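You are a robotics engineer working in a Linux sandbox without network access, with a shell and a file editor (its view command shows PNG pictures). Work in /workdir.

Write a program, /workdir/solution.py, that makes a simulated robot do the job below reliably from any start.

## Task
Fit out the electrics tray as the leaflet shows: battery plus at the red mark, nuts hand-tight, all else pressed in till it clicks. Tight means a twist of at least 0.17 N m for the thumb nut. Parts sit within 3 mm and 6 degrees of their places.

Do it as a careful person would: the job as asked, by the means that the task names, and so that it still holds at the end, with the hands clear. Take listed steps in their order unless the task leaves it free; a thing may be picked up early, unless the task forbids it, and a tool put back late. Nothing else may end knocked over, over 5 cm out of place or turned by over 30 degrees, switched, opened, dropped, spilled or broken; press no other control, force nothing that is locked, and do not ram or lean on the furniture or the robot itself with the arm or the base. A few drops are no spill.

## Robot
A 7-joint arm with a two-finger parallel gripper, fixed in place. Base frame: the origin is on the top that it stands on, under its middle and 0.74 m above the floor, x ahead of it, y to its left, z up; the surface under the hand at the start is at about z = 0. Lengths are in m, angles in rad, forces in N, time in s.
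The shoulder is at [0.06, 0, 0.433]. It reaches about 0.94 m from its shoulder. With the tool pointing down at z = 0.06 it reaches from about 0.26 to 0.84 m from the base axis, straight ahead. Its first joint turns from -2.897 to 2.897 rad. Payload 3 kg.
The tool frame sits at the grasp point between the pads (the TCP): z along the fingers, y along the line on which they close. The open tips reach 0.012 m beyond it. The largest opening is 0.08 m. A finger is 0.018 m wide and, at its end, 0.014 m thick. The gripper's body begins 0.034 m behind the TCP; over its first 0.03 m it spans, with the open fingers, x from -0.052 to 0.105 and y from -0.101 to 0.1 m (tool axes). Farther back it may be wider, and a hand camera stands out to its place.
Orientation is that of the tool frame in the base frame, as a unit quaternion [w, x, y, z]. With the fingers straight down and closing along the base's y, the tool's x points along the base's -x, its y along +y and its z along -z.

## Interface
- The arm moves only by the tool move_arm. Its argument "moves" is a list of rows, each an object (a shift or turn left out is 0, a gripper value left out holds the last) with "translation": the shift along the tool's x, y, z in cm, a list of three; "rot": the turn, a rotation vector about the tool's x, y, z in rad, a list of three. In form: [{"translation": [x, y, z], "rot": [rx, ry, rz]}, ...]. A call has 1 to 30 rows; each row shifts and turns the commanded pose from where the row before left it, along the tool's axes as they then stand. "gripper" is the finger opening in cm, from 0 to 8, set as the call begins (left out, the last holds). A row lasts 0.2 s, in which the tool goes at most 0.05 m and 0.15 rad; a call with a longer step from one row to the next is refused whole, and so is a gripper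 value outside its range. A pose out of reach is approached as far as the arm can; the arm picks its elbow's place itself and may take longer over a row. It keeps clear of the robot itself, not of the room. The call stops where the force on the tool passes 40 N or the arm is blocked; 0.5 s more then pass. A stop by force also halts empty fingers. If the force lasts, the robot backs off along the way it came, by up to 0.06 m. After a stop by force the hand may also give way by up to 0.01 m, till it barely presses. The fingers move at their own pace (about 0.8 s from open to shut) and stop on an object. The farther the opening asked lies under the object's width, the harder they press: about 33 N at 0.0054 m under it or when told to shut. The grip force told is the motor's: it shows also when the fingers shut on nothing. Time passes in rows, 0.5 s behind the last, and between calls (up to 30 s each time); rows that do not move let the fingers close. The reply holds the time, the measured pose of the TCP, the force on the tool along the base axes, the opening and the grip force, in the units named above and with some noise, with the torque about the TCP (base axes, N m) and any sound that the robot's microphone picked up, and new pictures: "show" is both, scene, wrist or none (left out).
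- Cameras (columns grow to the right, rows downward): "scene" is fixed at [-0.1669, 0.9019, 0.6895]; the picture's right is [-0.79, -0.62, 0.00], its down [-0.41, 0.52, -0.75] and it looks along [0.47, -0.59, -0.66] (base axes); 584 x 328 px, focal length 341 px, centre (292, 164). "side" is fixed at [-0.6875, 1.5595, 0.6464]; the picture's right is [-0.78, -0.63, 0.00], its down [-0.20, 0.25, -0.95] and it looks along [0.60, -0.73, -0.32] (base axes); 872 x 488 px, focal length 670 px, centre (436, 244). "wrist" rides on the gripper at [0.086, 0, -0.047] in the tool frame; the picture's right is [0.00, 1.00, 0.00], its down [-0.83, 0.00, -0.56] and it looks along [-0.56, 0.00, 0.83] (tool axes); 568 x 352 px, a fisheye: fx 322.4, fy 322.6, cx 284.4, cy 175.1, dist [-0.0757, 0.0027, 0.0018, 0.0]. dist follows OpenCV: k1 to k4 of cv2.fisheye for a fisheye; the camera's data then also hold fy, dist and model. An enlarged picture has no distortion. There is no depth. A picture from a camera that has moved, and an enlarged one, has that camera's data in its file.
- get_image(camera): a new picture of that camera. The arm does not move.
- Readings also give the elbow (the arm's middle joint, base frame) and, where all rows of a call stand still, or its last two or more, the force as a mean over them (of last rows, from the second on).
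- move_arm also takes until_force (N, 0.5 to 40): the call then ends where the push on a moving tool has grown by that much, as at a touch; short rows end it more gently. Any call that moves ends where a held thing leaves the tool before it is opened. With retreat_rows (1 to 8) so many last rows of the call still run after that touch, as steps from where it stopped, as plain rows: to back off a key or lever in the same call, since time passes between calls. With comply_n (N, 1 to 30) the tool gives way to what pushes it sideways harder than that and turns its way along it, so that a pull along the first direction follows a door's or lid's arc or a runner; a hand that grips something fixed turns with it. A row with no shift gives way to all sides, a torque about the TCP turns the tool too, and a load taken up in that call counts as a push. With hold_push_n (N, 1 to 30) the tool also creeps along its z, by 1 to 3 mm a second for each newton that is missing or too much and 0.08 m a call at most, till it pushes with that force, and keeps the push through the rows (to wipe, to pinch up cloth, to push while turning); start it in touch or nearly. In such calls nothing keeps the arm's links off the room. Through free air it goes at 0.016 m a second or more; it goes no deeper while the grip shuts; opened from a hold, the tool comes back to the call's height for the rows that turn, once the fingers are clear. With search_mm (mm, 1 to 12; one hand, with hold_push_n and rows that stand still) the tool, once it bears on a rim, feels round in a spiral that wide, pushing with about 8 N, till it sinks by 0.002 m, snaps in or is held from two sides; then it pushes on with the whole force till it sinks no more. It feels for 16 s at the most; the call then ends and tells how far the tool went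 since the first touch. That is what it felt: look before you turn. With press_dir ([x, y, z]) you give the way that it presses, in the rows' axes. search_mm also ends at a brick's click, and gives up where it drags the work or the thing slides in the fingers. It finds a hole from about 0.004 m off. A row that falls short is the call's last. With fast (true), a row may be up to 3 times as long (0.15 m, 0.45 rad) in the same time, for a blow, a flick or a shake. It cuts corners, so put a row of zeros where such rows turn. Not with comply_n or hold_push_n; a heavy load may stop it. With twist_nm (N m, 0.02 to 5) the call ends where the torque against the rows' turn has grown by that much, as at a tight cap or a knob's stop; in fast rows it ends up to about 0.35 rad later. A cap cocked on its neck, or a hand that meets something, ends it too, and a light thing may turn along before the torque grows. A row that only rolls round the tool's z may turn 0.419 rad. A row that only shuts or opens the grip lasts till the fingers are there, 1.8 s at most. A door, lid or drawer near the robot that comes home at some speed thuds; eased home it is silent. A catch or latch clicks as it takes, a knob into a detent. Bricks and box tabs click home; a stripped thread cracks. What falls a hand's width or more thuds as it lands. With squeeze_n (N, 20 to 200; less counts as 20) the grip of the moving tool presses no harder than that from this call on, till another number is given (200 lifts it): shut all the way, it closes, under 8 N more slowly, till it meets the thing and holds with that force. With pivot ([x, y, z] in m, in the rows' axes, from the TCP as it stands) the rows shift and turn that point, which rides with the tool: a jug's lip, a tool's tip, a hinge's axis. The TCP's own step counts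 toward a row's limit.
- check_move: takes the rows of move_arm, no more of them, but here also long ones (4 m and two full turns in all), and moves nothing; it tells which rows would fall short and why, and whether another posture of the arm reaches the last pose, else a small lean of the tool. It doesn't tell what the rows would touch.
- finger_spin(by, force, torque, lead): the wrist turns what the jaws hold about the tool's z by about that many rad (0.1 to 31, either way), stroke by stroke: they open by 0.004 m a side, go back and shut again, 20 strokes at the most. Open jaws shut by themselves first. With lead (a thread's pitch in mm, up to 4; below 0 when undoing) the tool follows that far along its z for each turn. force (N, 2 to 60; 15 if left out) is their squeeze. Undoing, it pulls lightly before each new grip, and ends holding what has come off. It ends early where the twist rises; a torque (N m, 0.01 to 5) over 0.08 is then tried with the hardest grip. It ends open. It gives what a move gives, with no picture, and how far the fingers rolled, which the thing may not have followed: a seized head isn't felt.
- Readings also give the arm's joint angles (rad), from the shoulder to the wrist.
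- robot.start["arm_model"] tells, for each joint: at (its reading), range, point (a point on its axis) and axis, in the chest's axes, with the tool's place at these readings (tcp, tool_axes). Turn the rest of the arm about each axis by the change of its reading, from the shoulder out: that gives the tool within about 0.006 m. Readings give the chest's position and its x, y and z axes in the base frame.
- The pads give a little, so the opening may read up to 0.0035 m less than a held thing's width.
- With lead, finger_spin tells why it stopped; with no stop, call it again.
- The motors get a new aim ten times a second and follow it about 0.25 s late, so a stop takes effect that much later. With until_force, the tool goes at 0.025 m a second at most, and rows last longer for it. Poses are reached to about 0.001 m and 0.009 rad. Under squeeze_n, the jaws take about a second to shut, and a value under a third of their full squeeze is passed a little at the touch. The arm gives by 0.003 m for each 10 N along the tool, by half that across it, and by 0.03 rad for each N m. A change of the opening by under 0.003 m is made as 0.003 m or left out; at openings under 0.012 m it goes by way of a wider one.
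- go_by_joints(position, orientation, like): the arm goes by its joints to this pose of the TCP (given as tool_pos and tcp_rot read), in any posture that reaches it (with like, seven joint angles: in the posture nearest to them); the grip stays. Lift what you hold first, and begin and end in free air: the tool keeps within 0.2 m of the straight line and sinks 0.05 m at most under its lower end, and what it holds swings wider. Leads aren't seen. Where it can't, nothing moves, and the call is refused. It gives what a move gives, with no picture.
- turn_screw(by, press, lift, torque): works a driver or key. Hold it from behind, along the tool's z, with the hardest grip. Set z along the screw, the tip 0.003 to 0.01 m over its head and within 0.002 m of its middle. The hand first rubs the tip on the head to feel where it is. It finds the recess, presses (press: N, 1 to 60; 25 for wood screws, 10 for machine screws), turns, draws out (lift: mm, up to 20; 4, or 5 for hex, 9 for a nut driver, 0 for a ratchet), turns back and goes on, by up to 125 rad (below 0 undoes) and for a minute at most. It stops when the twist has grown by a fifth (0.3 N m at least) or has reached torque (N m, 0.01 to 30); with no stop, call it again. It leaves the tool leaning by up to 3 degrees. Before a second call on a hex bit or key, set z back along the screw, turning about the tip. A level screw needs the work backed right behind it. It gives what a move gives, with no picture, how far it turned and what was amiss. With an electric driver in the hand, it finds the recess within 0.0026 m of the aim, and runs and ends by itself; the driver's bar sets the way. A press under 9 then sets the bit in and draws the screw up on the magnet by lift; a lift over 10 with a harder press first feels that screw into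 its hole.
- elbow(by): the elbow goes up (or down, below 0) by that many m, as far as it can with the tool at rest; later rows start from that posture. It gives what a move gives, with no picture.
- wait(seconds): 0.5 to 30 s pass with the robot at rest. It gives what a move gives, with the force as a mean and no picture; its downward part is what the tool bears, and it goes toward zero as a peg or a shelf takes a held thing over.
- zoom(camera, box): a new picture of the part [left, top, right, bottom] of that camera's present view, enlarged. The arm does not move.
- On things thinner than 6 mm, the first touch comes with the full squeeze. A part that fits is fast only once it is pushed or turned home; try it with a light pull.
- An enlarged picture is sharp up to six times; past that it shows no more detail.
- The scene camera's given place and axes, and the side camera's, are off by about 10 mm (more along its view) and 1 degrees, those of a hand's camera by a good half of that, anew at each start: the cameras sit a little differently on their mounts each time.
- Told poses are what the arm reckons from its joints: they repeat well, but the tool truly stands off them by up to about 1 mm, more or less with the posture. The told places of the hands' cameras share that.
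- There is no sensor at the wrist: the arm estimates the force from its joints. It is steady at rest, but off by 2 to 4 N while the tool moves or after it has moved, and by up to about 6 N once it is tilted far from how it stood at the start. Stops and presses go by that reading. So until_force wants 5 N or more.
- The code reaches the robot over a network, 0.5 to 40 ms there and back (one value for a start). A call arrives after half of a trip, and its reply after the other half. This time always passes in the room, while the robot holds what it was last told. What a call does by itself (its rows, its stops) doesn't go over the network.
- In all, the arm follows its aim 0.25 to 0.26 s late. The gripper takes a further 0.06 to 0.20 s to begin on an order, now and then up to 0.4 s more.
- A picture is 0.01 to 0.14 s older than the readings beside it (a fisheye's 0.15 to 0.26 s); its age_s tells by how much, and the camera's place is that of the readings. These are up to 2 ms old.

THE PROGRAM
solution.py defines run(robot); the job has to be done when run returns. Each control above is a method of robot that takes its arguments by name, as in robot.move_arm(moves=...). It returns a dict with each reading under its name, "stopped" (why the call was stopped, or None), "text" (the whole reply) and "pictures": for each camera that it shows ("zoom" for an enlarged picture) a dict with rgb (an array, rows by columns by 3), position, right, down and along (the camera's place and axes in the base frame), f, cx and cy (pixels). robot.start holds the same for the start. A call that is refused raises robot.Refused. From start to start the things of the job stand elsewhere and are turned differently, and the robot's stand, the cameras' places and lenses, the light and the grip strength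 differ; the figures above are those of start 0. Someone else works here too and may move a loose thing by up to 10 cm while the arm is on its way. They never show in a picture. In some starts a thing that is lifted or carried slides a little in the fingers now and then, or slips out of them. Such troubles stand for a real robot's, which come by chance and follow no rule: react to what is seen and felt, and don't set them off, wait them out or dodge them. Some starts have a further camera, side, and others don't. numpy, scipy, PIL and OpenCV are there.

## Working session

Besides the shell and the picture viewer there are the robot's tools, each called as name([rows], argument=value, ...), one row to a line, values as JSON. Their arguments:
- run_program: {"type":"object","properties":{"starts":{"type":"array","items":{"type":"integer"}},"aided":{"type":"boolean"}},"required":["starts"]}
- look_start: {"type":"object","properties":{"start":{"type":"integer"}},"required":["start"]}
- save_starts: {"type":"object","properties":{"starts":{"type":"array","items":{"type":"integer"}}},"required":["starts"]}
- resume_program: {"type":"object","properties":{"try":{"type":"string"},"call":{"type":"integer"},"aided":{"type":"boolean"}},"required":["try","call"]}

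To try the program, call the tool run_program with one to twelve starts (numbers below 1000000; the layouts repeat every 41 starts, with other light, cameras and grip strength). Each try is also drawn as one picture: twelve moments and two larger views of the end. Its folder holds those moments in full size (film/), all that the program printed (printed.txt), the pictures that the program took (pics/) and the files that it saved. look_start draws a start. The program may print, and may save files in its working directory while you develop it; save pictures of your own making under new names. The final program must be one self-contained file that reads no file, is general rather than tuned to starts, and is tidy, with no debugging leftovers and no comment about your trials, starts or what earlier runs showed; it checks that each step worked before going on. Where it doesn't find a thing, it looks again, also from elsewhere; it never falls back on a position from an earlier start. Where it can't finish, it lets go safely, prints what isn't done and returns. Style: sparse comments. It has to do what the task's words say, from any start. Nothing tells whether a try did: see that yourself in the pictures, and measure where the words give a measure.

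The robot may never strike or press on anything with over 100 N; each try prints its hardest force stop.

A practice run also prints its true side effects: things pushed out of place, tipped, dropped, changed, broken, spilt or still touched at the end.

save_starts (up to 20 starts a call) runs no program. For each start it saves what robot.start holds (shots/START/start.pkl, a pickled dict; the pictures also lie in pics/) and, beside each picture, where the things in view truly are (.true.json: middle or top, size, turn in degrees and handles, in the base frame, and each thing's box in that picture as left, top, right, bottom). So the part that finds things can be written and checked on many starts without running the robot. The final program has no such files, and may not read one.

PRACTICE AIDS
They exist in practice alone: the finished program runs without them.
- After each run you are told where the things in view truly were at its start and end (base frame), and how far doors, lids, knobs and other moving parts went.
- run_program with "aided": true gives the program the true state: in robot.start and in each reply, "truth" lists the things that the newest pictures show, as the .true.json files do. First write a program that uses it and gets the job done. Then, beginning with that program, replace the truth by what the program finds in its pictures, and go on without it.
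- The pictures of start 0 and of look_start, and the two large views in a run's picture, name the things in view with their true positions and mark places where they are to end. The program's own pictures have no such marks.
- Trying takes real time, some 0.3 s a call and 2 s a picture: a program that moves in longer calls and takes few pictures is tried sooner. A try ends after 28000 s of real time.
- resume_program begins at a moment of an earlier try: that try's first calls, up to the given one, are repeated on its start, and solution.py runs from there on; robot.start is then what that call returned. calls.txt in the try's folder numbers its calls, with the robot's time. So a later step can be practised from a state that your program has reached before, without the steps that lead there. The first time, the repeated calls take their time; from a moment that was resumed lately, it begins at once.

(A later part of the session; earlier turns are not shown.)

```bash
cd /workdir; cat src/70_lookout* src/40_bench* src/90_run*
```

```text
# ---------------------------------------------------------------- keeping track of the parts

STOCK = ([BATTERY, COVER, IGNITION, FLASHER, REGULATOR, RELAY, RELAY, BAR, NUT, NUT, RED_CAP, BLACK_CAP]
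         + [FUSES[amps] for amps in (30, 15, 10, 10, 20, 5)])
ANYWHERE = Boxes.span((-500, 500), (-200, 230), (0, 115))


def difference(kind, A, B):
    """How far apart two poses of a part put its corners."""
    return norm(carry(A, kind.corners)[:, None] - carry(B, kind.corners)).min(1).max()


def slot_poses(kind, T):
    """The ways in which a fuse may lean, if it stands in a slot."""
    for x, y, foot, _ in SLOTS if kind in FUSES.values() and T[2, 2] > 0.8 else ():
        if norm(kind.middle(T)[:2] - (x, y)) < 6:
            poses = pose((x, y, 7), rot(1, steps(1, 1 / 3) * (0.45 if foot == PLATE_TOP else 0.28))) @ pose(-7 * UP)
            return shifted(poses, np.outer(foot - kind.lowest(poses), UP))
    return []


class Lookout(Planner):
    def __init__(self, robot):
        super().__init__(robot)
        self.parts = [Part(kind) for kind in STOCK]
        self.inspected = None
        self.surveys = 0

    def look(self, points, grain=0.3):
        """A view of the points; the arm's frame is set right by it."""
        self.arm.base = self.nominal
        view = self.shoot(points, grain)
        self.arm.base = self.relate(view, self.boxes() + self.load.at(self.arm.T)) @ self.nominal
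        return view

    def look_from(self, bearing, centre, distance, points, grain=0.3):
        try:
            self.travel(*self.viewpoint(centre, distance, bearing))
        except Trouble:
            return []
        return [self.look(points, grain)]

    def bearings(self):
        present = np.arctan2(self.arm.T[1, 0], self.arm.T[0, 0])
        roomy = 1 if self.arm.q[6] > -0.8 else -1
        return present + roomy * np.array([0, 2.1, 4.2, 1.0])

    def note(self, part, T, sure):
        """The clear cover looks alike from both sides, so it is taken to lie as it did before."""
        if part.kind is COVER and T[:3, 2] @ (UP if part.T is None else part.T[:3, 2]) < 0:
            T = T @ COVER.flip
        part.T, part.last, part.sure = T, part.kind.middle(T), sure

    def seek(self, part, views, region):
        """Searches the views for a part; a pose is offered only once till a close look has confirmed it."""
        find = search(part.kind, views, region, self.scenery + self.boxes() + part.mirages)
        if find and find.share > 0.42:
            self.note(part, find.T, find.share > 0.72 and find.resting)
            part.mirages += part.kind.boxes.at(find.T)

    def take_stock(self, views):
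        for view in views:
            self.relate(view, self.boxes())
        for part in self.parts:
            if part.T is None:
                self.seek(part, views, TABLE)

    def survey_anew(self):
        self.loose, self.arm.base = ANYWHERE, self.nominal
        self.surveys += 1
        try:
            self.take_stock(self.survey(0.7 * (-1) ** self.surveys))
        finally:
            self.loose = Boxes()

    def hunt(self, part):
        """Looks for a lost part round its last place, then everywhere."""
        if part.last is not None:
            x, y, _ = centre = part.last * (1, 1, 0) + 20 * UP
            part.last, views = None, []
            self.loose = Boxes.block(260, 260, (0, 30 + 2 * part.kind.radius), x, y)
            for bearing in self.bearings():
                if len(views) < 2:
                    views += self.look_from(bearing, centre, 300, centre + CORNERS * (140, 140, 0), 0.45)
            self.loose = Boxes()
            self.seek(part, views, (x - 135, x + 135, y - 135, min(y + 135, 260)))
        if part.T is None:
            self.survey_anew()
        if part.T is None:
            part.mirages = Boxes()
            raise Trouble('the %s was not found' % part.kind.name)

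    def patches(self, part, views):
        kind = part.kind
        return patches_round(kind, views, kind.middle(part.T), kind.radius + 6, self.scenery + FITTINGS + self.boxes(part))

    def locate(self, part, views):
        """The part near the place where it is thought to be."""
        kind, known, patches = part.kind, self.scenery + self.boxes(part), self.patches(part, views)
        if not patches:
            return None
        best = best_of(kind, [refine(kind, patches, T, True, 2.5, 0.3) for T in slot_poses(kind, part.T)], known)
        if best and best.share > 0.62:
            return best
        x, y, _ = centre = kind.middle(part.T)
        far = 14 + kind.radius
        best = settle(kind, patches, part.T)
        for enough, attempt in ((0.85, lambda: search_near(kind, views, centre, 14, known)),
                                (0.72, lambda: search_by_colour(kind, views, (x - far, x + far, y - far, y + far), known))):
            if best.share < enough:
                best = max(best, attempt() or best, key=lambda find: find.score)
        return best

    def inspect(self, part):
        """Looks closely at a part from several sides; one that is not there counts as lost."""
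        kind, centre, views, find = part.kind, part.kind.middle(part.T), [], None
        points = centre + CORNERS * (kind.radius + 22) * (1, 1, 0.5)
        for bearing in self.bearings():
            views += self.look_from(bearing, centre, 130 + 1.7 * kind.radius, points, 0.3 + kind.radius / 600)
            if len(views) > 1:
                find = self.locate(part, views)
                if len(views) > 2 or not find or not 0.4 < find.share < 0.7:
                    break
        if not find or find.share < 0.5:
            part.T, part.sure = None, False
            return
        self.note(part, find.T, True)
        self.inspected, part.mirages = part, Boxes()
        for other in self.parts:
            if other is not part and other.T is not None and not other.seat:
                patches = other.kind.boxes.at(other.T).distance(centre).min() < kind.radius + 25 and self.patches(other, views)
                find = patches and settle(other.kind, patches, other.T)
                if find and find.share > 0.65:
                    self.note(other, find.T, other.sure)

    def glance(self, part, also=()):
        points = part.kind.middle(part.T) + CORNERS * (part.kind.radius + 20) * (1, 1, 0.4)
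        return self.look(np.r_[points, np.reshape(also, (-1, 3))], 0.3 + part.kind.radius / 400)

    def sighted(self, part, views=None):
        """Tells whether the part lies as thought, by a look from where the hand is; small shifts are taken over."""
        kind = part.kind
        patches = self.patches(part, views or [self.glance(part)])
        find = patches and refine(kind, patches, part.T, True, rise=0.05)
        if find and not find.hidden and find.share > 0.55 and difference(kind, find.T, part.T) < 4 + kind.radius / 20:
            self.note(part, find.T, True)
        else:
            part.sure = part is self.inspected and (not find or find.hidden or find.share > 0.38)
        return part.sure

    def seams(self):
        shape = Shape(1)
        for side in (-1, 1):
            start = np.array([9, side * (self.arm.width / 2 + 9.3), -2])
            shape.edge(start, start + 10 * UP, EYE[0], EYE[0], -side * EYE[1], shape.FLAT, True)
        return shape

    def play(self, view):
        """How far the pair of fingers stands off the tool's middle, by the seams behind their pads."""
        seams, hand = self.seams(), self.arm.T
        patch = Patch(view, hand[:3, 3], self.arm.width / 2 + 25, 'bright', 0.15)
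        patch.blockers = Boxes()
        off, = align(seams, [patch], lambda x: [inv(view.T) @ hand @ pose(EYE[1] * x)], [1.5], (2, 1.2, 0.7))
        good, due = support(seams, [patch], hand @ pose(EYE[1] * off))
        return np.clip(off, -1.3, 1.3) * (good > max(0.65 * due, 6))

    def in_hand(self, view, part, loose=False):
        """The grip on a held part as the view shows it, and the share of the part that bears it out."""
        kind, hand, held = part.kind, self.arm.T, inv(part.G)
        pads = fingers(self.arm.width - 1.2, self.arm.width).at(hand)
        patch = Patch(view, kind.middle(hand @ held), kind.radius + 16, kind.colour, 0.25, pads, kind.accent)
        to_camera = inv(view.T) @ hand
        sight = unit((kind.middle(held) - inv(to_camera)[:3, 3]) * (1, 0, 1))
        axes = np.array([sight, EYE[1], np.cross(sight, EYE[1])])
        spread = np.array([0.3, 0.8, 1.5, 0.02, 0.06, 0.02]) * (1 + 3 * loose)

        def attempt(slide, turn, reaches):
            def place(x):
                return moved(shifted(held, slide), np.r_[x[:3] @ axes, x[3:] + EYE[1] * turn], kind.centre)

            found = place(align(kind.shape, [patch], lambda x: [to_camera @ place(x)], spread, reaches))
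            good, due = support(kind.shape, [patch], hand @ found)
            return good / max(due, 1.5 * kind.radius) - 0.012 * difference(kind, found, held), found

        share, found = attempt(np.zeros(3), 0, (2, 1.5, 1, 0.7))
        if share < 0.7 or difference(kind, found, held) > 2:
            spread[0] = 1.5
            slides = [np.zeros(3)] + [d * far for d in (-hand[2, :3] * (1, 0, 1), EYE[0], -EYE[0]) for far in (3, 6)]
            other = max((attempt(slide, turn, (2.5, 1.5, 1, 0.7)) for slide in slides for turn in steps(0.4, 0.2)),
                        key=lambda item: item[0])
            if other[0] > share + 0.05:
                share, found = other
        return (inv(found) if share > 0.4 else part.G), share
# ---------------------------------------------------------------- the bench

BOARD_TOP, PLATE_TOP = 9.0, 25.0
FUSE_SOCKETS = [(-108 + 20 * i, -48, 12.1, 26.1, 35) for i in range(6)]
SOCKETS = FUSE_SOCKETS + [(-100, 4, 37.2, 31.2, 40.6), (-35, 4, 37.2, 31.2, 40.6),
                          (95, -40, 29.1, 29.1, 37), (95, 58, 37.1, 21.1, 37)]
ROUND_SOCKET = (30, 4, 36, 40.5)
STUDS = [(-115, 67), (25, 67)]
STUD_TOP = 131.0
LABELS = [(x, -77, 16.5, 12.6) for x, *_ in FUSE_SOCKETS] + [(-120, 42, 22.4, 22.4)]
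HOLDERS = ([(180 + 31 * i, -10, 13.8, 28, 18.2) for i in range(6)]
           + [(190, 50, 39.8, 33.8, 22.7), (255, 50, 39.8, 33.8, 22.7), (205, 115, 39.8, 23.8, 17), (300, 115, 32, 32, 17)])
ROUND_HOLDER = (320, 50, 38, 22.7)
RESTS = [(x, 40, 5.7, 30, 15.5) for x in (-310, -220)]
POCKETS = ([(*holder[:4], BOARD_TOP) for holder in HOLDERS[6:]] + [(*socket[:4], PLATE_TOP) for socket in SOCKETS[6:]]
           + [(*ROUND_HOLDER[:3], 0, BOARD_TOP), (*ROUND_SOCKET[:3], 0, PLATE_TOP)])
RAIL = (0, 156, 719.5, 7.7, 19.4)


def walls(x, y, w, d, top, foot, thick=3.0):
    boxes = Boxes()
    for s in (-0.5, 0.5):
        boxes += Boxes.block(thick, d, (foot, top), x + s * (w - thick), y)
        boxes += Boxes.block(w, thick, (foot, top), x, y + s * (d - thick))
    return boxes


def round_wall(x, y, d, top, foot):
    R = rot(2, around(12))
    return Boxes(pose(R[:, :, 0] * (d / 2 - 1.5) + (x, y, (top + foot) / 2), R), [(1.5, d / 7.5, (top - foot) / 2)] * 12)


GROUND = (Boxes.span((-570, 600), (-355, 445), (-40, 0))
          + Boxes.span((-360, 360), (-110, 160), (-5, BOARD_TOP))
          + Boxes.block(290, 200, (0, 18)) + Boxes.block(280, 190, (0, PLATE_TOP)))
NESTS = sum([walls(*s, PLATE_TOP) for s in SOCKETS] + [walls(*h, BOARD_TOP) for h in HOLDERS]
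            + [Boxes.block(6, 30, (PLATE_TOP, 33), -58 + s, -48) for s in (-61, 61)]
            + [Boxes.block(w, d, (0, top), x, y) for x, y, w, d, top in RESTS + [RAIL]],
            walls(-45, 58, 122, 47, 49, PLATE_TOP)
            + round_wall(*ROUND_SOCKET, PLATE_TOP) + round_wall(*ROUND_HOLDER, BOARD_TOP))
FITTINGS = sum([Boxes.block(6, 6, (PLATE_TOP, STUD_TOP), *s) for s in STUDS], NESTS)
ROOM = Boxes.span((-900, 900), (440, 600), (0, 1500)) + Boxes.span((600, 1100), (-360, 440), (0, 130))
LEAN = rot(0, -0.524)
LEAFLET = Boxes.span((-213, 213), (0, 60), (-4, 310)).at(pose(R=LEAN))
LEAFLET_ANYWHERE = Boxes.span((-350, 350), (-55, 60), (-4, 320)).at(pose((0, 229, 0), LEAN))
STAND = (Boxes.span((-260, 148), (-135, 220), (66, 102)) + Boxes.drum(220, (98, 250), 40, 0)
         + Boxes.drum(170, (250, 520), 60, 0) + Boxes.block(90, 90, (66, 1200), -170, 170))


def tray_shape(step):
    shape = Shape(step)
    for x, y, w, d, top in SOCKETS:
        shape.box(w, d, (PLATE_TOP, top), x, y)
    x, y, d, top = ROUND_SOCKET
    shape.turned([(d, PLATE_TOP), (d, top)], x, y)
    for x, y, w, d in LABELS:
        shape.patch(w, d, (x, y, PLATE_TOP))
    return shape


def bench_shape():
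    shape = tray_shape(6).box(719.5, 269.3, (0, BOARD_TOP), 0, 25.2, toned=False)
    for x, y, w, d, top in HOLDERS[:-1] + RESTS + [RAIL, (0, 0, 289.7, 199.7, 17.9)]:
        shape.box(w, d, (BOARD_TOP, top), x, y, toned=False)
    return shape


TRAY, ROUGH_TRAY, BENCH = tray_shape(4), tray_shape(9), bench_shape()
TRAY_MIDDLE = np.array([-10, -10, 30.0])
TRAY_CORNERS = np.array(list(itertools.product((-140, 130), (-95, 80), [30.0])))


def white_balance(views):
    bare = np.r_[grid(range(20, 66, 4), range(-85, -35, 4), [PLATE_TOP]), grid(range(60, 130, 4), range(-10, 20, 4), [PLATE_TOP])]
    grey = np.median([np.median(sample(view.rgb, view.project(bare)[:, None])[:, 0], 0) for view in views], 0)
    return (grey[1] / grey).astype(np.float32)


def tray_candidates(view, count=2):
    """Likely poses of the tray in a view from high above, best first."""
    grain = 4.0
    centre = view.on_level(np.array(view.rgb.shape[1::-1]) / 2, 20)[0]
    xs, ys = centre[0] + steps(700, grain), centre[1] + steps(700, grain)
    rgb, valid = view.plan(xs, ys, 30)
    image = tone(rgb.astype(np.float32), 'bright')
    image[~valid] = np.median(image[valid])
    image = cv2.GaussianBlur(image, (0, 0), 1.0)
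    model = np.ones((440, 440), np.float32)
    model[120:320, 75:365] = 0
    x, y, d, _ = ROUND_SOCKET
    cv2.circle(model, (220 + x, 220 + y), 17, 1.6, 3)
    for level, thickness, marks in ((1.6, 3, SOCKETS), (1.3, -1, LABELS)):
        for x, y, w, d, *_ in marks:
            a, b = (np.round(220 + np.array([x, y]) + s * np.array([w - 2, d - 2]) / 2).astype(int) for s in (-1, 1))
            cv2.rectangle(model, tuple(a.tolist()), tuple(b.tolist()), level, thickness)
    model = cv2.GaussianBlur(model, (0, 0), grain)
    X, Y = np.meshgrid(*[steps(184, grain)] * 2)
    found = []
    for yaw in around(120):
        uv = np.stack([X, Y], -1) @ rot(2, yaw)[:2, :2]
        mask = (abs(uv) < (157, 110)).all(-1)
        template = sample(model, uv + 220)
        template = ((template - template[mask].mean()) * mask).astype(np.float32)
        mask = mask.astype(np.float32)
        total, squares = (cv2.matchTemplate(v, mask, cv2.TM_CCORR) for v in (image, image ** 2))
        spread = np.sqrt(np.maximum(squares - total ** 2 / mask.sum(), 0.03 * mask.sum()))
        score = cv2.matchTemplate(image, template, cv2.TM_CCORR) / spread / np.linalg.norm(template)
        i, j = np.unravel_index(score.argmax(), score.shape)
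        found.append((score[i, j], pose((xs[j + len(X) // 2], ys[i + len(X) // 2], 0), rot(2, yaw))))
    best = []
    for score, T in sorted(found, key=lambda item: -item[0]):
        if all(abs(T - other)[:3, :3].max() > 0.3 for _, other in best):
            best.append((score, T))
    return [T for _, T in best[:count]]


def tray_in(view, T, reach=21, blockers=Boxes()):
    """The tray's pose near T in one view, and the share of its edges that the picture confirms."""
    centre = carry(T, [TRAY_MIDDLE])[0]
    patch = Patch(view, centre, 170, 'bright', 0.5, blockers)
    sight = unit(centre - view.eye)
    for slack, far, turn in ((3, reach, 0.06), (1.5, 3, 0.015)):
        poses = np.array([moved(T, np.r_[sight * depth, 0, 0, yaw], TRAY_MIDDLE)
                          for yaw in steps(turn, slack / 150) for depth in steps(far * 0.8, 2 * slack)])
        shifts = grid(steps(far, slack), steps(far, slack), [0])
        scores = patch.sweep(ROUGH_TRAY, poses, shifts, slack)
        i, j = np.unravel_index(scores.argmax(), scores.shape)
        T = shifted(poses[i], shifts[j])
    T = fit(TRAY, [patch], T, [8, 8, 8, 0.02, 0.02, 0.02], (2.5, 1.5, 1, 0.6), TRAY_MIDDLE)
    good, due = support(TRAY, [patch], T)
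    return T, good / max(due, 300)




def leaflet_in(views):
    """The room that the leaflet takes up, by its foot and its sides."""
    shape, foot, side, normal = Shape(8), 210 * EYE[0], 130 * LEAN[:, 2], -LEAN[:, 1]
    for a, b, out in ((-foot, foot, -LEAN[:, 2]), (foot, foot + side, EYE[0]), (-foot, side - foot, -EYE[0])):
        shape.edge(a, b, normal, normal, out, shape.FLAT, True)
    patches = [Patch(view, view.middle, 600, 'bright', 1.0) for view in views]
    poses, shifts = pose((0, 215, 0), rot(2, steps(0.16, 0.02))), grid(steps(160, 4), steps(52, 4), [0])
    scores = sum(patch.sweep(shape, poses, shifts, 4) for patch in patches)
    i, j = np.unravel_index(scores.argmax(), scores.shape)
    T = fit(shape, patches, shifted(poses[i], shifts[j]), [4, 4, 1, 1e-5, 1e-5, 0.02], (5, 3, 2))
    good, due = support(shape, patches, T)
    return LEAFLET.at(T) if good > max(0.55 * due, 150) else LEAFLET_ANYWHERE


def run(robot):
    fitter = Fitter(robot)
    try:
        fitter.work()
    except (Trouble, robot.Refused) as trouble:
        print('Stopped:', trouble)
    fitter.retire()
    missing = [seat.kind.name for seats in fitter.steps for seat in seats if not seat.part]
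    print('Not fitted: ' + ', '.join(missing) if missing else 'The tray is fitted out.')
```

```bash
cd /workdir; cat src/20_arm* src/45_parts*; cat dev/spy.py dev/seg.py dev/resume.py; cat /tmp/exp_pry0.py /tmp/exp_pry1.py
```

```text
# ---------------------------------------------------------------- the arm

TIP = 12.0
HAND = (Boxes.span((-21, 21), (-102, 102), (-70, -35))
        + Boxes.span((-31, 31), (-102, 102), (-118, -70))
        + Boxes.span((-46, 46), (-46, 46), (-165, -112))
        + Boxes.span((-54.5, -20), (-22, 22), (-87, -48.7))
        + Boxes(pose((92.5, 0, -69), rot(1, -0.598)), (13.5, 16, 12.8))
        + Boxes(pose((55, 0, -90), rot(1, -0.45)), (36, 14, 11)))


def fingers(shut, opening):
    """The room that the fingers take up between two openings; the tips come first."""
    a, b = shut / 2, opening / 2
    boxes = Boxes()
    for x, inner, outer, z in ((9, 0, 14, (-9, TIP)), (10, 2, 21, (-20, -9)), (10.5, 4, 27, (-36, -20))):
        for side in (-1, 1):
            boxes += Boxes.span((-x, x), (side * (a + inner), side * (b + outer)), z)
    return boxes


def tool(yaw, tilt=0.0):
    """Fingers down; a positive tilt lifts the camera."""
    return rot(2, yaw) @ rot(1, tilt) @ DOWN


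class Joints:
    UPPER = np.array([82.5, 0, 316])
    FORE = np.array([-82.5, 0, 384])
    WRIST = np.array([-88.0, 0, 207])

    def __init__(self, start):
        self.lo, self.hi = np.transpose(start['arm_model']['range'])
        self.shoulder = np.array(start['chest position']) * 1000 + (60, 0, 0)

    def chain(self, q):
        q = np.moveaxis(np.asarray(q, float), -1, 0)
        R3 = rot(2, q[0]) @ rot(1, q[1]) @ rot(2, q[2])
        R4 = R3 @ rot(1, q[3])
        R6 = R4 @ rot(2, q[4]) @ rot(1, q[5])
        elbow = self.shoulder + R3 @ self.UPPER
        wrist = elbow + R4 @ self.FORE
        return elbow, wrist, R4, R6, pose(wrist + R6 @ self.WRIST, R6 @ rot(2, q[6]))

    def forward(self, q):
        return self.chain(q)[-1]

    def balls(self, q):
        """Spheres round the forearm and the wrist."""
        elbow, wrist, R4, R6, _ = self.chain(q)
        centres = [elbow] + [wrist - R4[..., 2] * d for d in (300, 220, 150, 80)]
        centres += [wrist + R6 @ v for v in ((0, -45, 0), (0, 45, 0), (-88, 0, 0), (-88, 0, -35))]
        return np.stack(centres, -2), np.array([85, 70, 68, 78, 88, 60, 60, 55, 50])

    def postures(self, T):
        """All joint settings that reach T, sampled along the last joint."""
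        q7 = np.linspace(self.lo[6], self.hi[6], 360)
        R6 = T[:3, :3] @ rot(2, -q7)
        v = T[:3, 3] - R6 @ self.WRIST - self.shoulder
        a, b = norm(self.UPPER), norm(self.FORE)
        with np.errstate(invalid='ignore'):
            q4 = np.arccos(((v * v).sum(1) - a * a - b * b) / (2 * a * b))
            q4 += np.arccos(self.UPPER @ self.FORE / a / b)
            w = rot(1, -q4) @ self.UPPER + self.FORE
            v6 = np.einsum('nji,nj->ni', R6, v)
            q5 = np.arcsin(-v6[:, 1] / w[:, 0])
        q5 = np.stack([q5, np.sign(q5) * PI - q5])
        q6 = (np.arctan2(w[:, 0] * np.cos(q5), w[:, 2]) - np.arctan2(v6[:, 0], v6[:, 2]) + 2) % (2 * PI) - 2
        R3 = R6 @ rot(1, -q6) @ rot(2, -q5) @ rot(1, -q4)
        k = np.array([1, -1])[:, None, None]
        q = np.stack(np.broadcast_arrays(
            np.arctan2(k * R3[..., 1, 2], k * R3[..., 0, 2]), k * np.arccos(np.clip(R3[..., 2, 2], -1, 1)),
            np.arctan2(k * R3[..., 2, 1], -k * R3[..., 2, 0]), q4, q5, q6, q7), -1).reshape(-1, 7)
        return q[self.slack(q) > 0.04]

    def slack(self, q):
        return np.minimum(q - self.lo, self.hi - q).min(-1)

    def strain(self, q):
        tight = np.maximum(0.25 - np.minimum(q - self.lo, self.hi - q), 0)
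        return (0.3 * q[..., 2] ** 2 + (np.sin(q[..., 1]) * np.sin(q[..., 2])) ** 2 + 0.06 * q[..., 4] ** 2
                + 20 * (tight ** 2).sum(-1) + 4 * np.maximum(0.8 - q[..., 3], 0))

    def follow(self, q, T):
        """The posture that the arm slides into from q on a short straight way to T."""
        q = np.array(q, float)
        for _ in range(25):
            F = self.forward(q + np.r_[np.zeros((1, 7)), 1e-4 * np.eye(7)])
            F = np.r_[F, T[None]]
            d = np.c_[(F[1:, :3, 3] - F[0, :3, 3]) / 300, spin_of(F[1:, :3, :3] @ F[0, :3, :3].T)]
            J, error = d[:7].T / 1e-4, d[7]
            if norm(error) < 3e-4:
                return q
            step = J.T @ np.linalg.solve(J @ J.T + 1e-4 * np.eye(6), error)
            q += step * min(1, 0.2 / abs(step).max())
        return None


class Arm:
    """The robot's controls, with poses in the board's frame."""

    def __init__(self, robot):
        self.robot = robot
        self.joints = Joints(robot.start)
        self.base = np.eye(4)
        self.sounds = []
        self.read(robot.start)
        self.aim = self.told

    @property
    def clicked(self):
        return any('snap' in sound or 'click' in sound for sound in self.sounds)

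    def read(self, reply):
        w, x, y, z = reply['tcp_rot']
        self.told = pose(np.array(reply['tool_pos']) * 1000, Rotation.from_quat([x, y, z, w]).as_matrix())
        self.q = np.array(reply['joint angles'])
        self.width = reply['grip_width'] * 1000
        self.torque = reply['wrist_torque'][2]
        self.text = reply['text']
        self.stopped = bool(reply['stopped']) or 'commanded pose' in self.text
        if self.stopped:
            self.aim = self.told
        self.sounds += [line[6:] for line in self.text.split('\n') if line.startswith('heard:')]

    @property
    def T(self):
        return self.base @ self.told

    @property
    def goal(self):
        return self.base @ self.aim

    def rows(self, T, step, turn=0.14):
        move = inv(self.goal) @ T
        twist = spin_of(move[:3, :3])
        n = int(max(1, np.ceil(norm(move[:3, 3]) / step), np.ceil(norm(twist) / turn)))
        return [{'translation': (spin(-twist * i / n) @ move[:3, 3] / n / 10).tolist(),
                 'rot': (twist / n).tolist()} for i in range(n)]

    def line(self, T, step=40.0, **options):
        """Moves straight to T and tells whether it got there without a stop."""
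        rows = self.rows(T, step)
        for first in range(0, len(rows), 30):
            self.read(self.robot.move_arm(moves=rows[first:first + 30], **options))
            if self.stopped or 'fell short' in self.text:
                self.aim = self.told
                return False
        self.aim = inv(self.base) @ T
        if 'hold_push_n' in options or norm(self.aim[:3, 3] - self.told[:3, 3]) > 14:
            self.aim = self.told
            return False
        return True

    def nudge(self, by, step=40.0, **options):
        return self.line(shifted(self.goal, by), step, **options)

    def feel(self, T, force=6.0, step=1.5):
        """Moves to T till something is in the way; returns how far it is left short."""
        for _ in range(4):
            before = self.T[:3, 3]
            if self.line(T, step, until_force=force):
                return 0.0
            short = norm(T[:3, 3] - self.T[:3, 3])
            if short < 2.5 or norm(self.T[:3, 3] - before) < 1.2 or not self.stopped:
                break
        return short

    def approach(self, T, way, gap):
        """Comes to gap short of T in stages that take out the arm's own error; returns the pose to aim for."""
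        bias = np.zeros(6)
        for far in gap + np.array([6, 3.5, 1.5, 0]):
            if self.feel(moved(shifted(T, way * far), bias), 7, 4) > 1.5:
                return None
            miss = T[:3, 3] - self.T[:3, 3]
            miss = np.r_[miss - way * (miss @ way), spin_of(T[:3, :3] @ self.T[:3, :3].T)]
            if norm(miss[:3]) < 0.35 and norm(miss[3:]) < 0.006:
                break
            bias += 0.8 * miss
        return moved(T, bias)

    def grip(self, opening):
        self.read(self.robot.move_arm(moves=[{}], gripper=float(np.clip(opening, 0, 80)) / 10))

    def twirl(self, angle):
        """Screws down what is between the fingers; returns how far they rolled and whether it turned hard."""
        reply = self.robot.finger_spin(by=angle, force=60, torque=0.25, lead=1)
        self.read(reply)
        self.aim = self.told
        return reply['fingers rolled'], 'the twist at the wrist rose' in self.text or 'too hard' in self.text

    def twist(self):
        """The torque that the shut fingers meet as they roll on a little further."""
        opening, torques = self.width, []
        self.line(self.goal @ pose(R=rot(2, -0.4)))
        self.grip(0)
        for _ in range(10):
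            self.line(self.goal @ pose(R=rot(2, 0.04)))
            torques.append(self.torque)
        self.grip(opening)
        return np.median(torques[1:])

    def rest(self, seconds=0.5):
        self.read(self.robot.wait(seconds=seconds))

    def swing(self, q, T=None):
        """Goes by the joints; tells whether the robot took that way."""
        target = self.joints.forward(q) if T is None else inv(self.base) @ T
        x, y, z, w = Rotation.from_matrix(target[:3, :3]).as_quat().tolist()
        try:
            self.read(self.robot.go_by_joints(position=(target[:3, 3] / 1000).tolist(), orientation=[w, x, y, z],
                                              like=np.asarray(q).tolist()))
        except self.robot.Refused:
            return False
        self.aim = target
        if self.stopped or norm(target[:3, 3] - self.told[:3, 3]) > 6:
            self.aim = self.told
            raise Trouble('the arm was stopped on its way')
        return True


# ---------------------------------------------------------------- the parts

def fuse_shape(shape):
    shape.box(4.6, 19, (7, 19))
    for y in (-4.7, 4.7):
        shape.box(0.8, 5.5, (0, 7), 0, y, toned=False, weight=1.5)
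    return shape


def relay_shape(shape):
    shape.box(30, 24, (11, 38), fillet=0.6)
    for x, y in grid((-8, 8), (-7, 7)):
        shape.box(6.3, 0.8, (0, 11), x, y, toned=False, weight=0.7)
    return shape.strokes((-9, 0, 38), (9, 0, 38), EYE[1], UP, 8, 45)


def flasher_shape(shape):
    shape.turned([(28.2, 11), (28.2, 40), (24.2, 42)])
    for x, y in grid((-5.3, 5.3), (-7, 7)):
        shape.box(6, 0.8, (0, 11), x, y, toned=False)
    return shape


def regulator_shape(shape):
    shape.box(22, 22, (0, 14), fillet=0.6).box(41.5, 41.5, (14, 26.6), toned=False, faces=False)
    for x in steps(20, 6.65):
        first, inner = len(shape.p), abs(x) < 19
        shape.box(2.1, 41.5, (26.6, 37.8), x, toned=False, weight=0.35 if inner else 0.8, faces=False)
        shape.kind[first:] = shape.MARK if inner else shape.CREASE
    return shape


def ignition_shape(shape):
    return shape.box(51.8, 22.2, (14, 54), fillet=1.5).box(30, 14, (0, 14), toned=False, fillet=0.6)


def battery_shape(shape):
    shape.box(113, 38, (0, 85), fillet=1.5)
    for x in (-40, 40):
        shape.ring(16, 85.5, x, -9, weight=2).turned([(8, 85.5), (8, 93)], x, -9)
    shape.face(rot(2, around(6))[:, :, 0] * 6.2 + (-40, -9, 85.5), UP, 2000, False)
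    return shape


def bar_shape(shape):
    shape.box(158, 14, (0, 4)).box(48, 14, (4, 12))
    for x, (z, facing) in itertools.product((-70, 70), ((0, -1), (4, 1))):
        shape.ring(7.5, z, x, 0, facing, weight=2)
    return shape


def nut_shape(shape):
    return shape.turned([(24.5, 0), (24.5, 15)]).ring(7, 15).ring(7, 0, facing=-1)


def cap_shape(shape):
    shape.circle(7.8, 10, 0, 0, (1, 0), (1, 0), shape.MARK, False)
    return shape.turned([(15.6, 0), (15.6, 13.7), (13.6, 15)]).ring(9, 0, facing=-1, weight=2)


def cover_shape(shape):
    return shape.box(132, 34, (0, 22.6))


def sphere_points(n):
    z, a = 1 - (2 * np.arange(n) + 1) / n, np.arange(n) * PI * (3 - np.sqrt(5))
    return rot(2, a) @ rot(1, np.arccos(z))


class Kind:
    """A sort of part. Its fold tells how many turns about its z axis look alike; 0 is round."""

    def __init__(self, name, colour, build, boxes, fold=2, sides=(0, PI / 2), accent='grey'):
        self.name, self.colour, self.accent, self.boxes, self.fold = name, colour, accent, boxes, fold
        self.corners = boxes.corners()
        self.centre = boxes.T[0, :3, 3]
        self.core = boxes.h[0]
        self.round = len(boxes.h) >= 4
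        if self.round:
            self.core = self.core[[0, 0, 2]]
            rings = boxes.T[::4, 2, 3, None] + np.outer(boxes.h[::4, 2], (-1, 1))
            self.corners = np.concatenate([rot(2, around(24))[:, :, 0] * r + UP * z
                                           for r, zs in zip(boxes.h[::4, 0], rings) for z in zs])
        self.top = self.centre[2] + self.core[2]
        self.flip = pose(2 * self.centre, rot(0, PI))
        self.radius = norm(self.corners - self.centre).max()
        self.slack = np.clip(self.radius / 8, 2, 4)
        girth = 0.8 * np.sort(boxes.h[0])[1]
        self.shape = build(Shape(np.clip(self.radius / 9, 2, 4), girth))
        self.rough = build(Shape(np.clip(self.radius / 3.2, 4, 12), girth))
        self.rests = np.array([EYE, rot(0, PI)] + [rot(0, PI / 2) @ rot(2, side) for side in sides])
        turns = around(4 * int(1.2 * self.radius / self.slack + 1))
        self.rolls = turns[:len(turns) // fold if fold else 1]
        self.resting = np.concatenate([rot(2, self.rolls if i < 2 else turns) @ R for i, R in enumerate(self.rests)])
        self.heights = -self.lowest(self.placed(self.resting, np.zeros(3)))

    def leaning(self):
        rolls = around(24)[:24 // self.fold if self.fold else 1]
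        return (sphere_points(150)[:, None] @ rot(2, rolls)).reshape(-1, 3, 3)

    def placed(self, R, middle):
        return pose(middle - R @ self.centre, R)

    def middle(self, T):
        return carry(T, [self.centre])[..., 0, :]

    def span(self, line):
        """The part's ends along a line in its frame; the bar is spanned lengthwise at its block."""
        reach = self.corners[:8 if self is BAR and abs(line[0]) > 0.9 else None] @ line
        return np.array([reach.min(), reach.max()])

    def lowest(self, T):
        return carry(T, self.corners)[..., 2].min(-1)


FUSE_BOXES = Boxes.block(5, 19, (7, 19)) + Boxes.block(1, 15, (0, 7))
FUSES = {amps: Kind('%d A fuse' % amps, colour, fuse_shape, FUSE_BOXES)
         for amps, colour in ((5, 'orange'), (10, 'red'), (15, 'blue'), (20, 'yellow'), (30, 'green'))}
RELAY = Kind('relay', 'black', relay_shape, Boxes.block(30, 24, (11, 38)) + Boxes.block(23, 1, (0, 11), 0, -7)
             + Boxes.block(23, 1, (0, 11), 0, 7))
FLASHER = Kind('flasher', 'orange', flasher_shape, Boxes.drum(28, (11, 42)) + Boxes.drum(19, (0, 11)),
               sides=around(8)[:4])
REGULATOR = Kind('regulator', 'grey', regulator_shape, Boxes.block(42, 42, (14, 38)) + Boxes.block(22, 22, (0, 14)))
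IGNITION = Kind('ignition unit', 'blue', ignition_shape, Boxes.block(52, 22, (14, 54)) + Boxes.block(30, 14, (0, 14)))
BATTERY = Kind('battery', 'grey', battery_shape, Boxes.block(113, 38, (0, 85)) + Boxes.block(8, 8, (85, 94), -40, -9)
               + Boxes.block(8, 8, (85, 94), 40, -9), 1, around(4), 'red')
BAR = Kind('bar', 'brass', bar_shape, Boxes.block(48, 14, (0, 12)) + Boxes.block(158, 14, (0, 4)), sides=[0])
NUT = Kind('thumb nut', 'brass', nut_shape, Boxes.drum(24.5, (0, 15)), 0, [0])
RED_CAP, BLACK_CAP = (Kind(name + ' cap', colour, cap_shape, Boxes.drum(16, (0, 15)), 0, [0])
                      for name, colour in (('red', 'red'), ('black', 'black')))
COVER = Kind('fuse cover', 'grey', cover_shape, Boxes.block(132, 34, (0, 23)), sides=[0])



import pickle, time, traceback, sys as _sys
_run = run
def run(robot):
    LOG=open('log.txt','w'); S={'t':0,'n':0,'truth':[],'depth':0,'F':None,'views':[],'t0':time.time(),'cpu':time.process_time()}
    np.set_printoptions(precision=1,suppress=True,linewidth=200)
    def log(*a):
        LOG.write('%4d %4.0f %s%s\n'%(S['n'],S['t'],' '*S['depth'],' '.join(str(x) for x in a))); LOG.flush()
    known=('t:','tool_pos','tcp_rot','ft_force','wrist_torque','grip_width','finger_force','joint angles','elbow','chest position','chest axes','joints allow','mean force','stops so far')
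    class R:
        Refused=robot.Refused; start=robot.start
        def __getattr__(s,k):
            f=getattr(robot,k)
            def g(**kw):
                try: r=f(**kw)
                except robot.Refused as e: log('!refused',k,str(e)[:150]); raise
                S['n']+=1
                S['t']=r.get('t',S['t'])
                if r.get('truth'): S['truth']=r['truth']
                if k in('move_arm','go_by_joints','finger_spin'):
                    ex=[l[:130] for l in r['text'].split('\n') if l and not l.startswith(known)]
                    F=S['F']
                    if ex and F: log('.',k[:4],(F.arm.base@np.r_[np.array(r['tool_pos'])*1000,1])[:3],'F',np.array(r['ft_force']),'w%.1f'%(r['grip_width']*1000),[e.replace('the force on the tool changed by as much as was asked','UF').split('; the')[0] for e in ex])
                return r
            return g
    SHORT={'scooter battery':'battery','hold-down bar':'bar','five amp fuse':'5 A fuse','ten amp fuse':'10 A fuse','fifteen amp fuse':'15 A fuse','twenty amp fuse':'20 A fuse','thirty amp fuse':'30 A fuse','thumb nut':'thumb nut','terminal cap':'cap','square relay':'relay','ignition unit':'ignition unit','finned regulator':'regulator','round flasher':'flasher','fuse cover':'fuse cover'}
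    def mid(kind,T): return carry(T,[(kind.corners.min(0)+kind.corners.max(0))/2])[0]
    def tru(kind,T):
        F=S['F']; ts=[t for t in S['truth'] if SHORT.get(t['name'])==kind.name.replace('red ','').replace('black ','')]
        if not ts or T is None: return ''
        B=getattr(F,'true_base',None)
        if B is None:
            b=inv(F.nominal); a=np.round(np.arctan2(b[1,0],b[0,0])/(PI/4))*PI/4
            c=min([(285,280),(235,380),(470,68),(285,380),(285,180),(400,-4),(380,-235),(380,-285),(435,103)],key=lambda c:norm(b[:2,3]-c))
            B=F.true_base=inv(pose((*c,0),rot(2,a)))
        m=mid(kind,T); cs=[carry(B,[np.array(t['centre'])*1000])[0] for t in ts]; i=int(np.argmin(norm(np.array(cs)-m)))
        return 'ERR%s tilt %d/%d'%(m-cs[i],np.degrees(angle_between(T[:3,2],UP)),ts[i]['tilt'])
    def show(x):
        if isinstance(x,Part): return '<%s %s>'%(x.kind.name,None if x.T is None else mid(x.kind,x.T))
        if isinstance(x,Seat): return '[%s %d]'%(x.kind.name,x.T[0,3])
        if isinstance(x,Find): return 'Find(%s z%s %.2f %s) %s'%(mid(x.kind,x.T),x.T[:3,2].round(2).tolist(),x.share,'R' if x.resting else 'free',tru(x.kind,x.T))
        if isinstance(x,Plan):
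            if x.cost==np.inf and not hasattr(x,'end'): return 'Plan(none)'
            d=x.__dict__; return 'Plan(%.1f %s)'%(x.cost,' '.join([d['part'].kind.name if 'part' in d else '','P='+show(d['P']) if 'P' in d else '','push%s'%d['push'] if d.get('push') is not None else ('%s%d^%.0f'%(type(d['goal']).__name__,d['goal'].T[0,3],d['end'][2,3]-d['goal'].T[2,3]) if d.get('goal') else 'floor'),'w%.0f'%d['width'] if 'width' in d else '','' if d.get('flush',True) else 'SKEW']))
        if isinstance(x,np.ndarray) and x.shape==(4,4): return '%s/y%d,t%d'%(x[:3,3],np.degrees(np.arctan2(x[1,1],x[0,1]))-90,np.degrees(np.arccos(np.clip(-x[2,2],-1,1)))*np.sign(x[2,0]+1e-9))
        if isinstance(x,(float,np.floating)): return '%.2f'%x
        if isinstance(x,(tuple,)): return '('+','.join(show(y) for y in x)+')'
        if isinstance(x,(list,View,Boxes)): return '_'
        return str(x)
    def wrap(cls,name,before=True):
        f=getattr(cls,name)
        def g(self,*a,**k):
            args=' '.join(show(x) for x in a); t0=time.process_time()
            if before: log(name,args)
            S['depth']+=1
            try: r=f(self,*a,**k)
            except Exception as e: S['depth']-=1; log('!'+name,type(e).__name__,e); raise
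            S['depth']-=1; dt=time.process_time()-t0
            if not before or r is not None: log(('=' if before else name+' '+args+' ='),show(r),'(%.0fs cpu)'%dt if dt>3 and not before else '')
            return r
        setattr(cls,name,g)
    for n in 'pick insert park set_down press screw push inspect hunt finish recover release review'.split(): wrap(Fitter,n)
    for n in 'next_step descend drive locate ending free_spot'.split(): wrap(Fitter,n,False)
    wrap(Fitter,'play',False)
    def world(F): return [(p.kind.name,p.T,bool(p.seat),p.sure) for p in F.parts]
    _look=Fitter.look; _hand=Fitter.in_hand; _sighted=Fitter.sighted; _seek=Fitter.seek; _zoom=Fitter.zoom
    def zoom(self,boxes):
        v=_zoom(self,boxes); v.id=len(S['views']); S['views'].append([v,None]); S['views'][-1][1]=dict(n=S['n'],world=world(self),tool=self.arm.T,truth=S['truth'],q=self.arm.q)
        if v.id>14:
            old=S['views'][v.id-14]; old[0]=pack(old[0])
        return v
    def pack(v):
        if isinstance(v,dict): return v
        d=dict(v.__dict__); d['rgb']=cv2.imencode('.jpg',v.rgb,[1,95,cv2.IMWRITE_JPEG_SAMPLING_FACTOR,cv2.IMWRITE_JPEG_SAMPLING_FACTOR_444])[1]; d['valid']=cv2.imencode('.png',v.valid)[1]; d['blockers']=(v.blockers.T,v.blockers.h); return d
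    def look(self,*a,**k):
        v=_look(self,*a,**k); d=self.arm.base@inv(self.nominal); m=v.middle
        S['views'][v.id][1].update(tool=self.arm.T,held=self.held and (self.held.kind.name,self.held.G))
        log('view',v.id,v.rgb.shape[:2],'drift',carry(d,[m])[0]-m,'tool',show(self.arm.T)); return v
    _print=print; seen=set()
    def print2(*a):
        t=' '.join(map(str,a))
        if t not in seen and (len(seen)<6 or 'Setback' not in t): _print(t)
        seen.add(t)
    globals()['print']=print2
    def in_hand(self,view,part,loose=False):
        G=part.G; G2,share=_hand(self,view,part,loose); k=part.kind; D=inv(G2)@G
        S['views'][view.id][1]['G2']=G2
        log('in_hand %.2f'%share,'shift',k.middle(inv(G2))-k.middle(inv(G)),'turn',np.degrees(spin_of(D[:3,:3])),'w%.1f'%self.arm.width,tru(k,self.arm.T@inv(G2))); return G2,share
    def sighted(self,part,views=None):
        T=part.T; S['last']=None; r=_sighted(self,part,views); f=S['last']
        if f: S['views'][-1][1]['find']=(part.kind.name,f.T)
        log('sighted',part.kind.name if views else '',r,show(f),'HIDDEN' if f and f.hidden else '','moved %.1f'%difference(part.kind,f.T,T) if f else ''); return r
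    _refine=refine; _search=search
    def refine2(*a,**k):
        S['last']=_refine(*a,**k); return S['last']
    def search2(*a,**k):
        S['note']=_search(*a,**k); return S['note']
    globals().update(refine=refine2,search=search2)
    def seek(self,part,views,region):
        t0=time.process_time(); S['note']=None; _seek(self,part,views,region); log('seek',part.kind.name,show(S['note']).split('ERR')[0],'%.0fs'%(time.process_time()-t0))
    Fitter.look=look; Fitter.in_hand=in_hand; Fitter.sighted=sighted; Fitter.seek=seek; Fitter.zoom=zoom
    _init=Fitter.__init__
    def init(self,r): _init(self,r); S['F']=self
    Fitter.__init__=init
    _adv=Fitter.advance
    def advance(self,seat):
        if seat is not S.get('seat'): log('######',show(seat)); S['seat']=seat
        st={k:v for k,v in self.__dict__.items() if k in('mount','correction','gains','nominal','lens')}
        st.update(leaflet=(self.leaflet.T,self.leaflet.h),world=world(self),n=S['n'],base=self.arm.base,start={k:robot.start[k] for k in('arm_model','chest position') if k in robot.start},held=self.held and (self.parts.index(self.held),self.held.G),seats=[self.parts.index(s.part) if s.part else None for s in sum(self.steps,[])],q=self.arm.q,moves=[p.moves for p in self.parts])
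        S.setdefault('states',[]).append(st)
        if time.time()-S['t0']>globals().get('LIMIT',4000): raise KeyboardInterrupt
        return _adv(self,seat)
    Fitter.advance=advance
    if 'STATE' in globals():
        st=STATE; S['n']=st['call']
        R.start={**st['start'],**robot.start,'pictures':{'wrist':st['lens']}}
        def prepare(F):
            for k in('mount','correction','gains','nominal'): setattr(F,k,st[k])
            F.arm.base=F.nominal; F.furnish(Boxes(*st["leaflet"]) if "leaflet" in st else LEAFLET.at(pose((0,229,3)))); F.arm.base=st['base']
            for p,(name,T,seated,sure) in zip(F.parts,st['world']): p.T=T; p.sure=sure; p.last=None if T is None else p.kind.middle(T)
            for s,i in zip(sum(F.steps,[]),st['seats']):
                if i is not None: s.part=F.parts[i]; s.part.seat=s
            if st['held']: F.held=F.parts[st['held'][0]]; F.held.G=st['held'][1]; F.held.T=None; F.load=F.held.kind.boxes.at(inv(F.held.G))
            if 'EXPERIMENT' in globals():
                EXPERIMENT(F,log,S); raise KeyboardInterrupt
        Fitter.prepare=prepare
    if 'HOOK' in globals(): HOOK(S,log)
    try: _run(R())
    except KeyboardInterrupt: pass
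    except BaseException: log(traceback.format_exc()); print(traceback.format_exc()[-600:])
    finally:
        print('robot %.0f s, real %.0f s, cpu %.0f s, calls %d'%(S['t'],time.time()-S['t0'],time.process_time()-S['cpu'],S['n']))
        pickle.dump(dict(views=[(pack(v),m) for v,m in S['views']],states=S.get('states',[])),open('spy.pkl','wb'))

LIMIT=4200
SEGS=[3]
def HOOK(S,log):
    _l=leaflet
    init=Fitter.__init__
    def init2(self,r):
        init(self,r)
        k=SEGS[int(r.start['pictures']['wrist']['rgb'].sum())%len(SEGS)]
        log('SEGMENT',k); print('SEGMENT',k)
        st=self.steps
        self.steps=[st[:2],st[2:4],st[4:],st,st[2:]][k]
    Fitter.__init__=init2
# resume.py run call [experiment.py] : builds solution.py that goes on from that call
import sys,pickle,base64,os,glob,zlib,numpy as np
run,call=sys.argv[1],int(sys.argv[2])
D=pickle.load(open('/workdir/runs/%s/spy.pkl'%run,'rb'))
st=dict([s for s in D['states'] if s['n']<=call+int(os.environ.get('SLACK',0))][-1]); st['call']=call
print('state of call',st['n'],'next',[s['n'] for s in D['states'] if s['n']>call][:2])
if st['n']<call:
    ms=[m for v,m in D['views'] if st['n']<m['n']<=call+int(os.environ.get('SLACK',0))]
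    if ms:
        m=ms[-1]; st['world']=m['world']; st['held']=None
        if m.get('held'): st['held']=([i for i,w in enumerate(m['world']) if w[1] is None and w[0]==m['held'][0]][0],m.get('G2',m['held'][1]))
st['lens']=dict(st['lens']); st['lens']['rgb']=np.zeros_like(st['lens']['rgb'])
open('/tmp/state.py','w').write('\nimport pickle,base64,zlib\nSTATE=pickle.loads(zlib.decompress(base64.b64decode(%r)))\n'%base64.b64encode(zlib.compress(pickle.dumps(st))))
os.system('/workdir/dev/build.sh /tmp/state.py %s dev/spy.py'%' '.join(os.path.abspath(a) for a in sys.argv[3:]))
LIMIT=1500
def HOOK(S,log):
    def work(F):
        F.prepare()
        trapped=[p for p in F.parts if p.T is not None and levers(p)][0]
        F.inspect(trapped)
        L=levers(trapped); log([(T[:3,3],T[:2,0],w) for T,w in L])
        helpers=[p for p in F.parts if p.kind in FUSES.values() and p is not trapped and p.T is not None]
        plans=[(F.pinch(p,p.T,lv),lv) for p in helpers for lv in [Lever(p.kind,L[0][0],trapped,L[0][1])]]
        log([(pl.cost,lv.kind.name,pl.goal is lv) for pl,lv in plans])
        plan,lever=min(plans,key=lambda x:x[0].cost)
        if not plan.part.sure: F.inspect(plan.part)
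        plan=F.next_step(plan.part,lever)
        F.pick(plan)
        F.advance_mark=True
        st={k:v for k,v in F.__dict__.items() if k in('mount','correction','gains','nominal','lens')}
        st.update(leaflet=(F.leaflet.T,F.leaflet.h),world=[(p.kind.name,p.T,bool(p.seat),p.sure) for p in F.parts],n=S['n'],base=F.arm.base,start={k:F.robot.start[k] for k in('arm_model','chest position')},held=F.held and (F.parts.index(F.held),F.held.G),seats=[None]*18,q=F.arm.q)
        S['states']=[st]; log('STATE',S['n'])
        _line=F.arm.line
        def line(T,*a,**k):
            r=_line(T,*a,**k)
            if k.get('until_force')==20:
                log('arc',F.arm.T[:3,3],'aim',T[:3,3]); F.shoot(F.arm.T[:3,3]-20*UP+CORNERS*25,0.15)
            return r
        F.arm.line=line
        F.pry(plan.end.copy(),lever)
        F.inspect(trapped)
        raise KeyboardInterrupt
    Fitter.work=work
def EXPERIMENT(F,log,S):
    arm=F.arm; helper=F.held
    trapped=[p for p in F.parts if p.T is not None and levers(p)][0]
    def arcA(r,a): 
        an=np.linspace(0,a,8); return r*np.cos(an),r*np.sin(an)
    def arcB(r,a,d):
        an=np.linspace(0,a,5); return np.r_[r*np.cos(an),np.linspace(r*np.cos(a),d,4)[1:]],np.r_[r*np.sin(an),[r*np.sin(a)]*3]
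    for name,(dist,up) in [('A17.5 1.5',arcA(17.5,1.5)),('B17.5 .9 2.5',arcB(17.5,.9,2.5)),('A17.5 1.6',arcA(17.5,1.6)),('B18 .75 2',arcB(18,.75,2)),('A17.5 1.5',arcA(17.5,1.5)),('B17.5 .9 2.5',arcB(17.5,.9,2.5))]:
        L=levers(trapped)
        if not L: log('no lever',trapped.T); break
        lever=Lever(helper.kind,L[0][0],trapped,L[0][1]); plan=F.ending(helper,5,lever)
        if plan.goal is not lever: log('no plan'); break
        P=F.line_up(plan.end.copy(),lever); short=F.descend(P,gap=5); start=arm.goal; d=lever.T[:3,0]; out=[]
        if short<1.5:
            for a,u in zip(dist,up):
                T=shifted(start,d*(lever.wall-a)+UP*u); ok=arm.line(T,1.5,until_force=20); e=arm.T[:3,3]-T[:3,3]; out.append((e@d,e[2]))
        F.shoot(arm.T[:3,3]-20*UP+CORNERS*25,0.15)
        F.withdraw(); F.inspect(trapped)
        up_=abs(trapped.T[2,0])<0.5
        log('RESULT',name,up_,'short %.1f'%short,np.array(out).T.round(1).tolist(),'mid',trapped.kind.middle(trapped.T),trapped.T[:3,0].round(2).tolist())
        if up_:
            m=trapped.kind.middle(trapped.T); Q=shifted(P,(m-lever.T[:3,3])*(1,1,0)+d*5+UP*15)
            F.hover(Q,height=20); arm.line(Q,5); arm.nudge(-d*10,2); F.withdraw(); trapped.T=shifted(trapped.T,-d*7); F.inspect(trapped)
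            if trapped.T is None: F.hunt(trapped)
```

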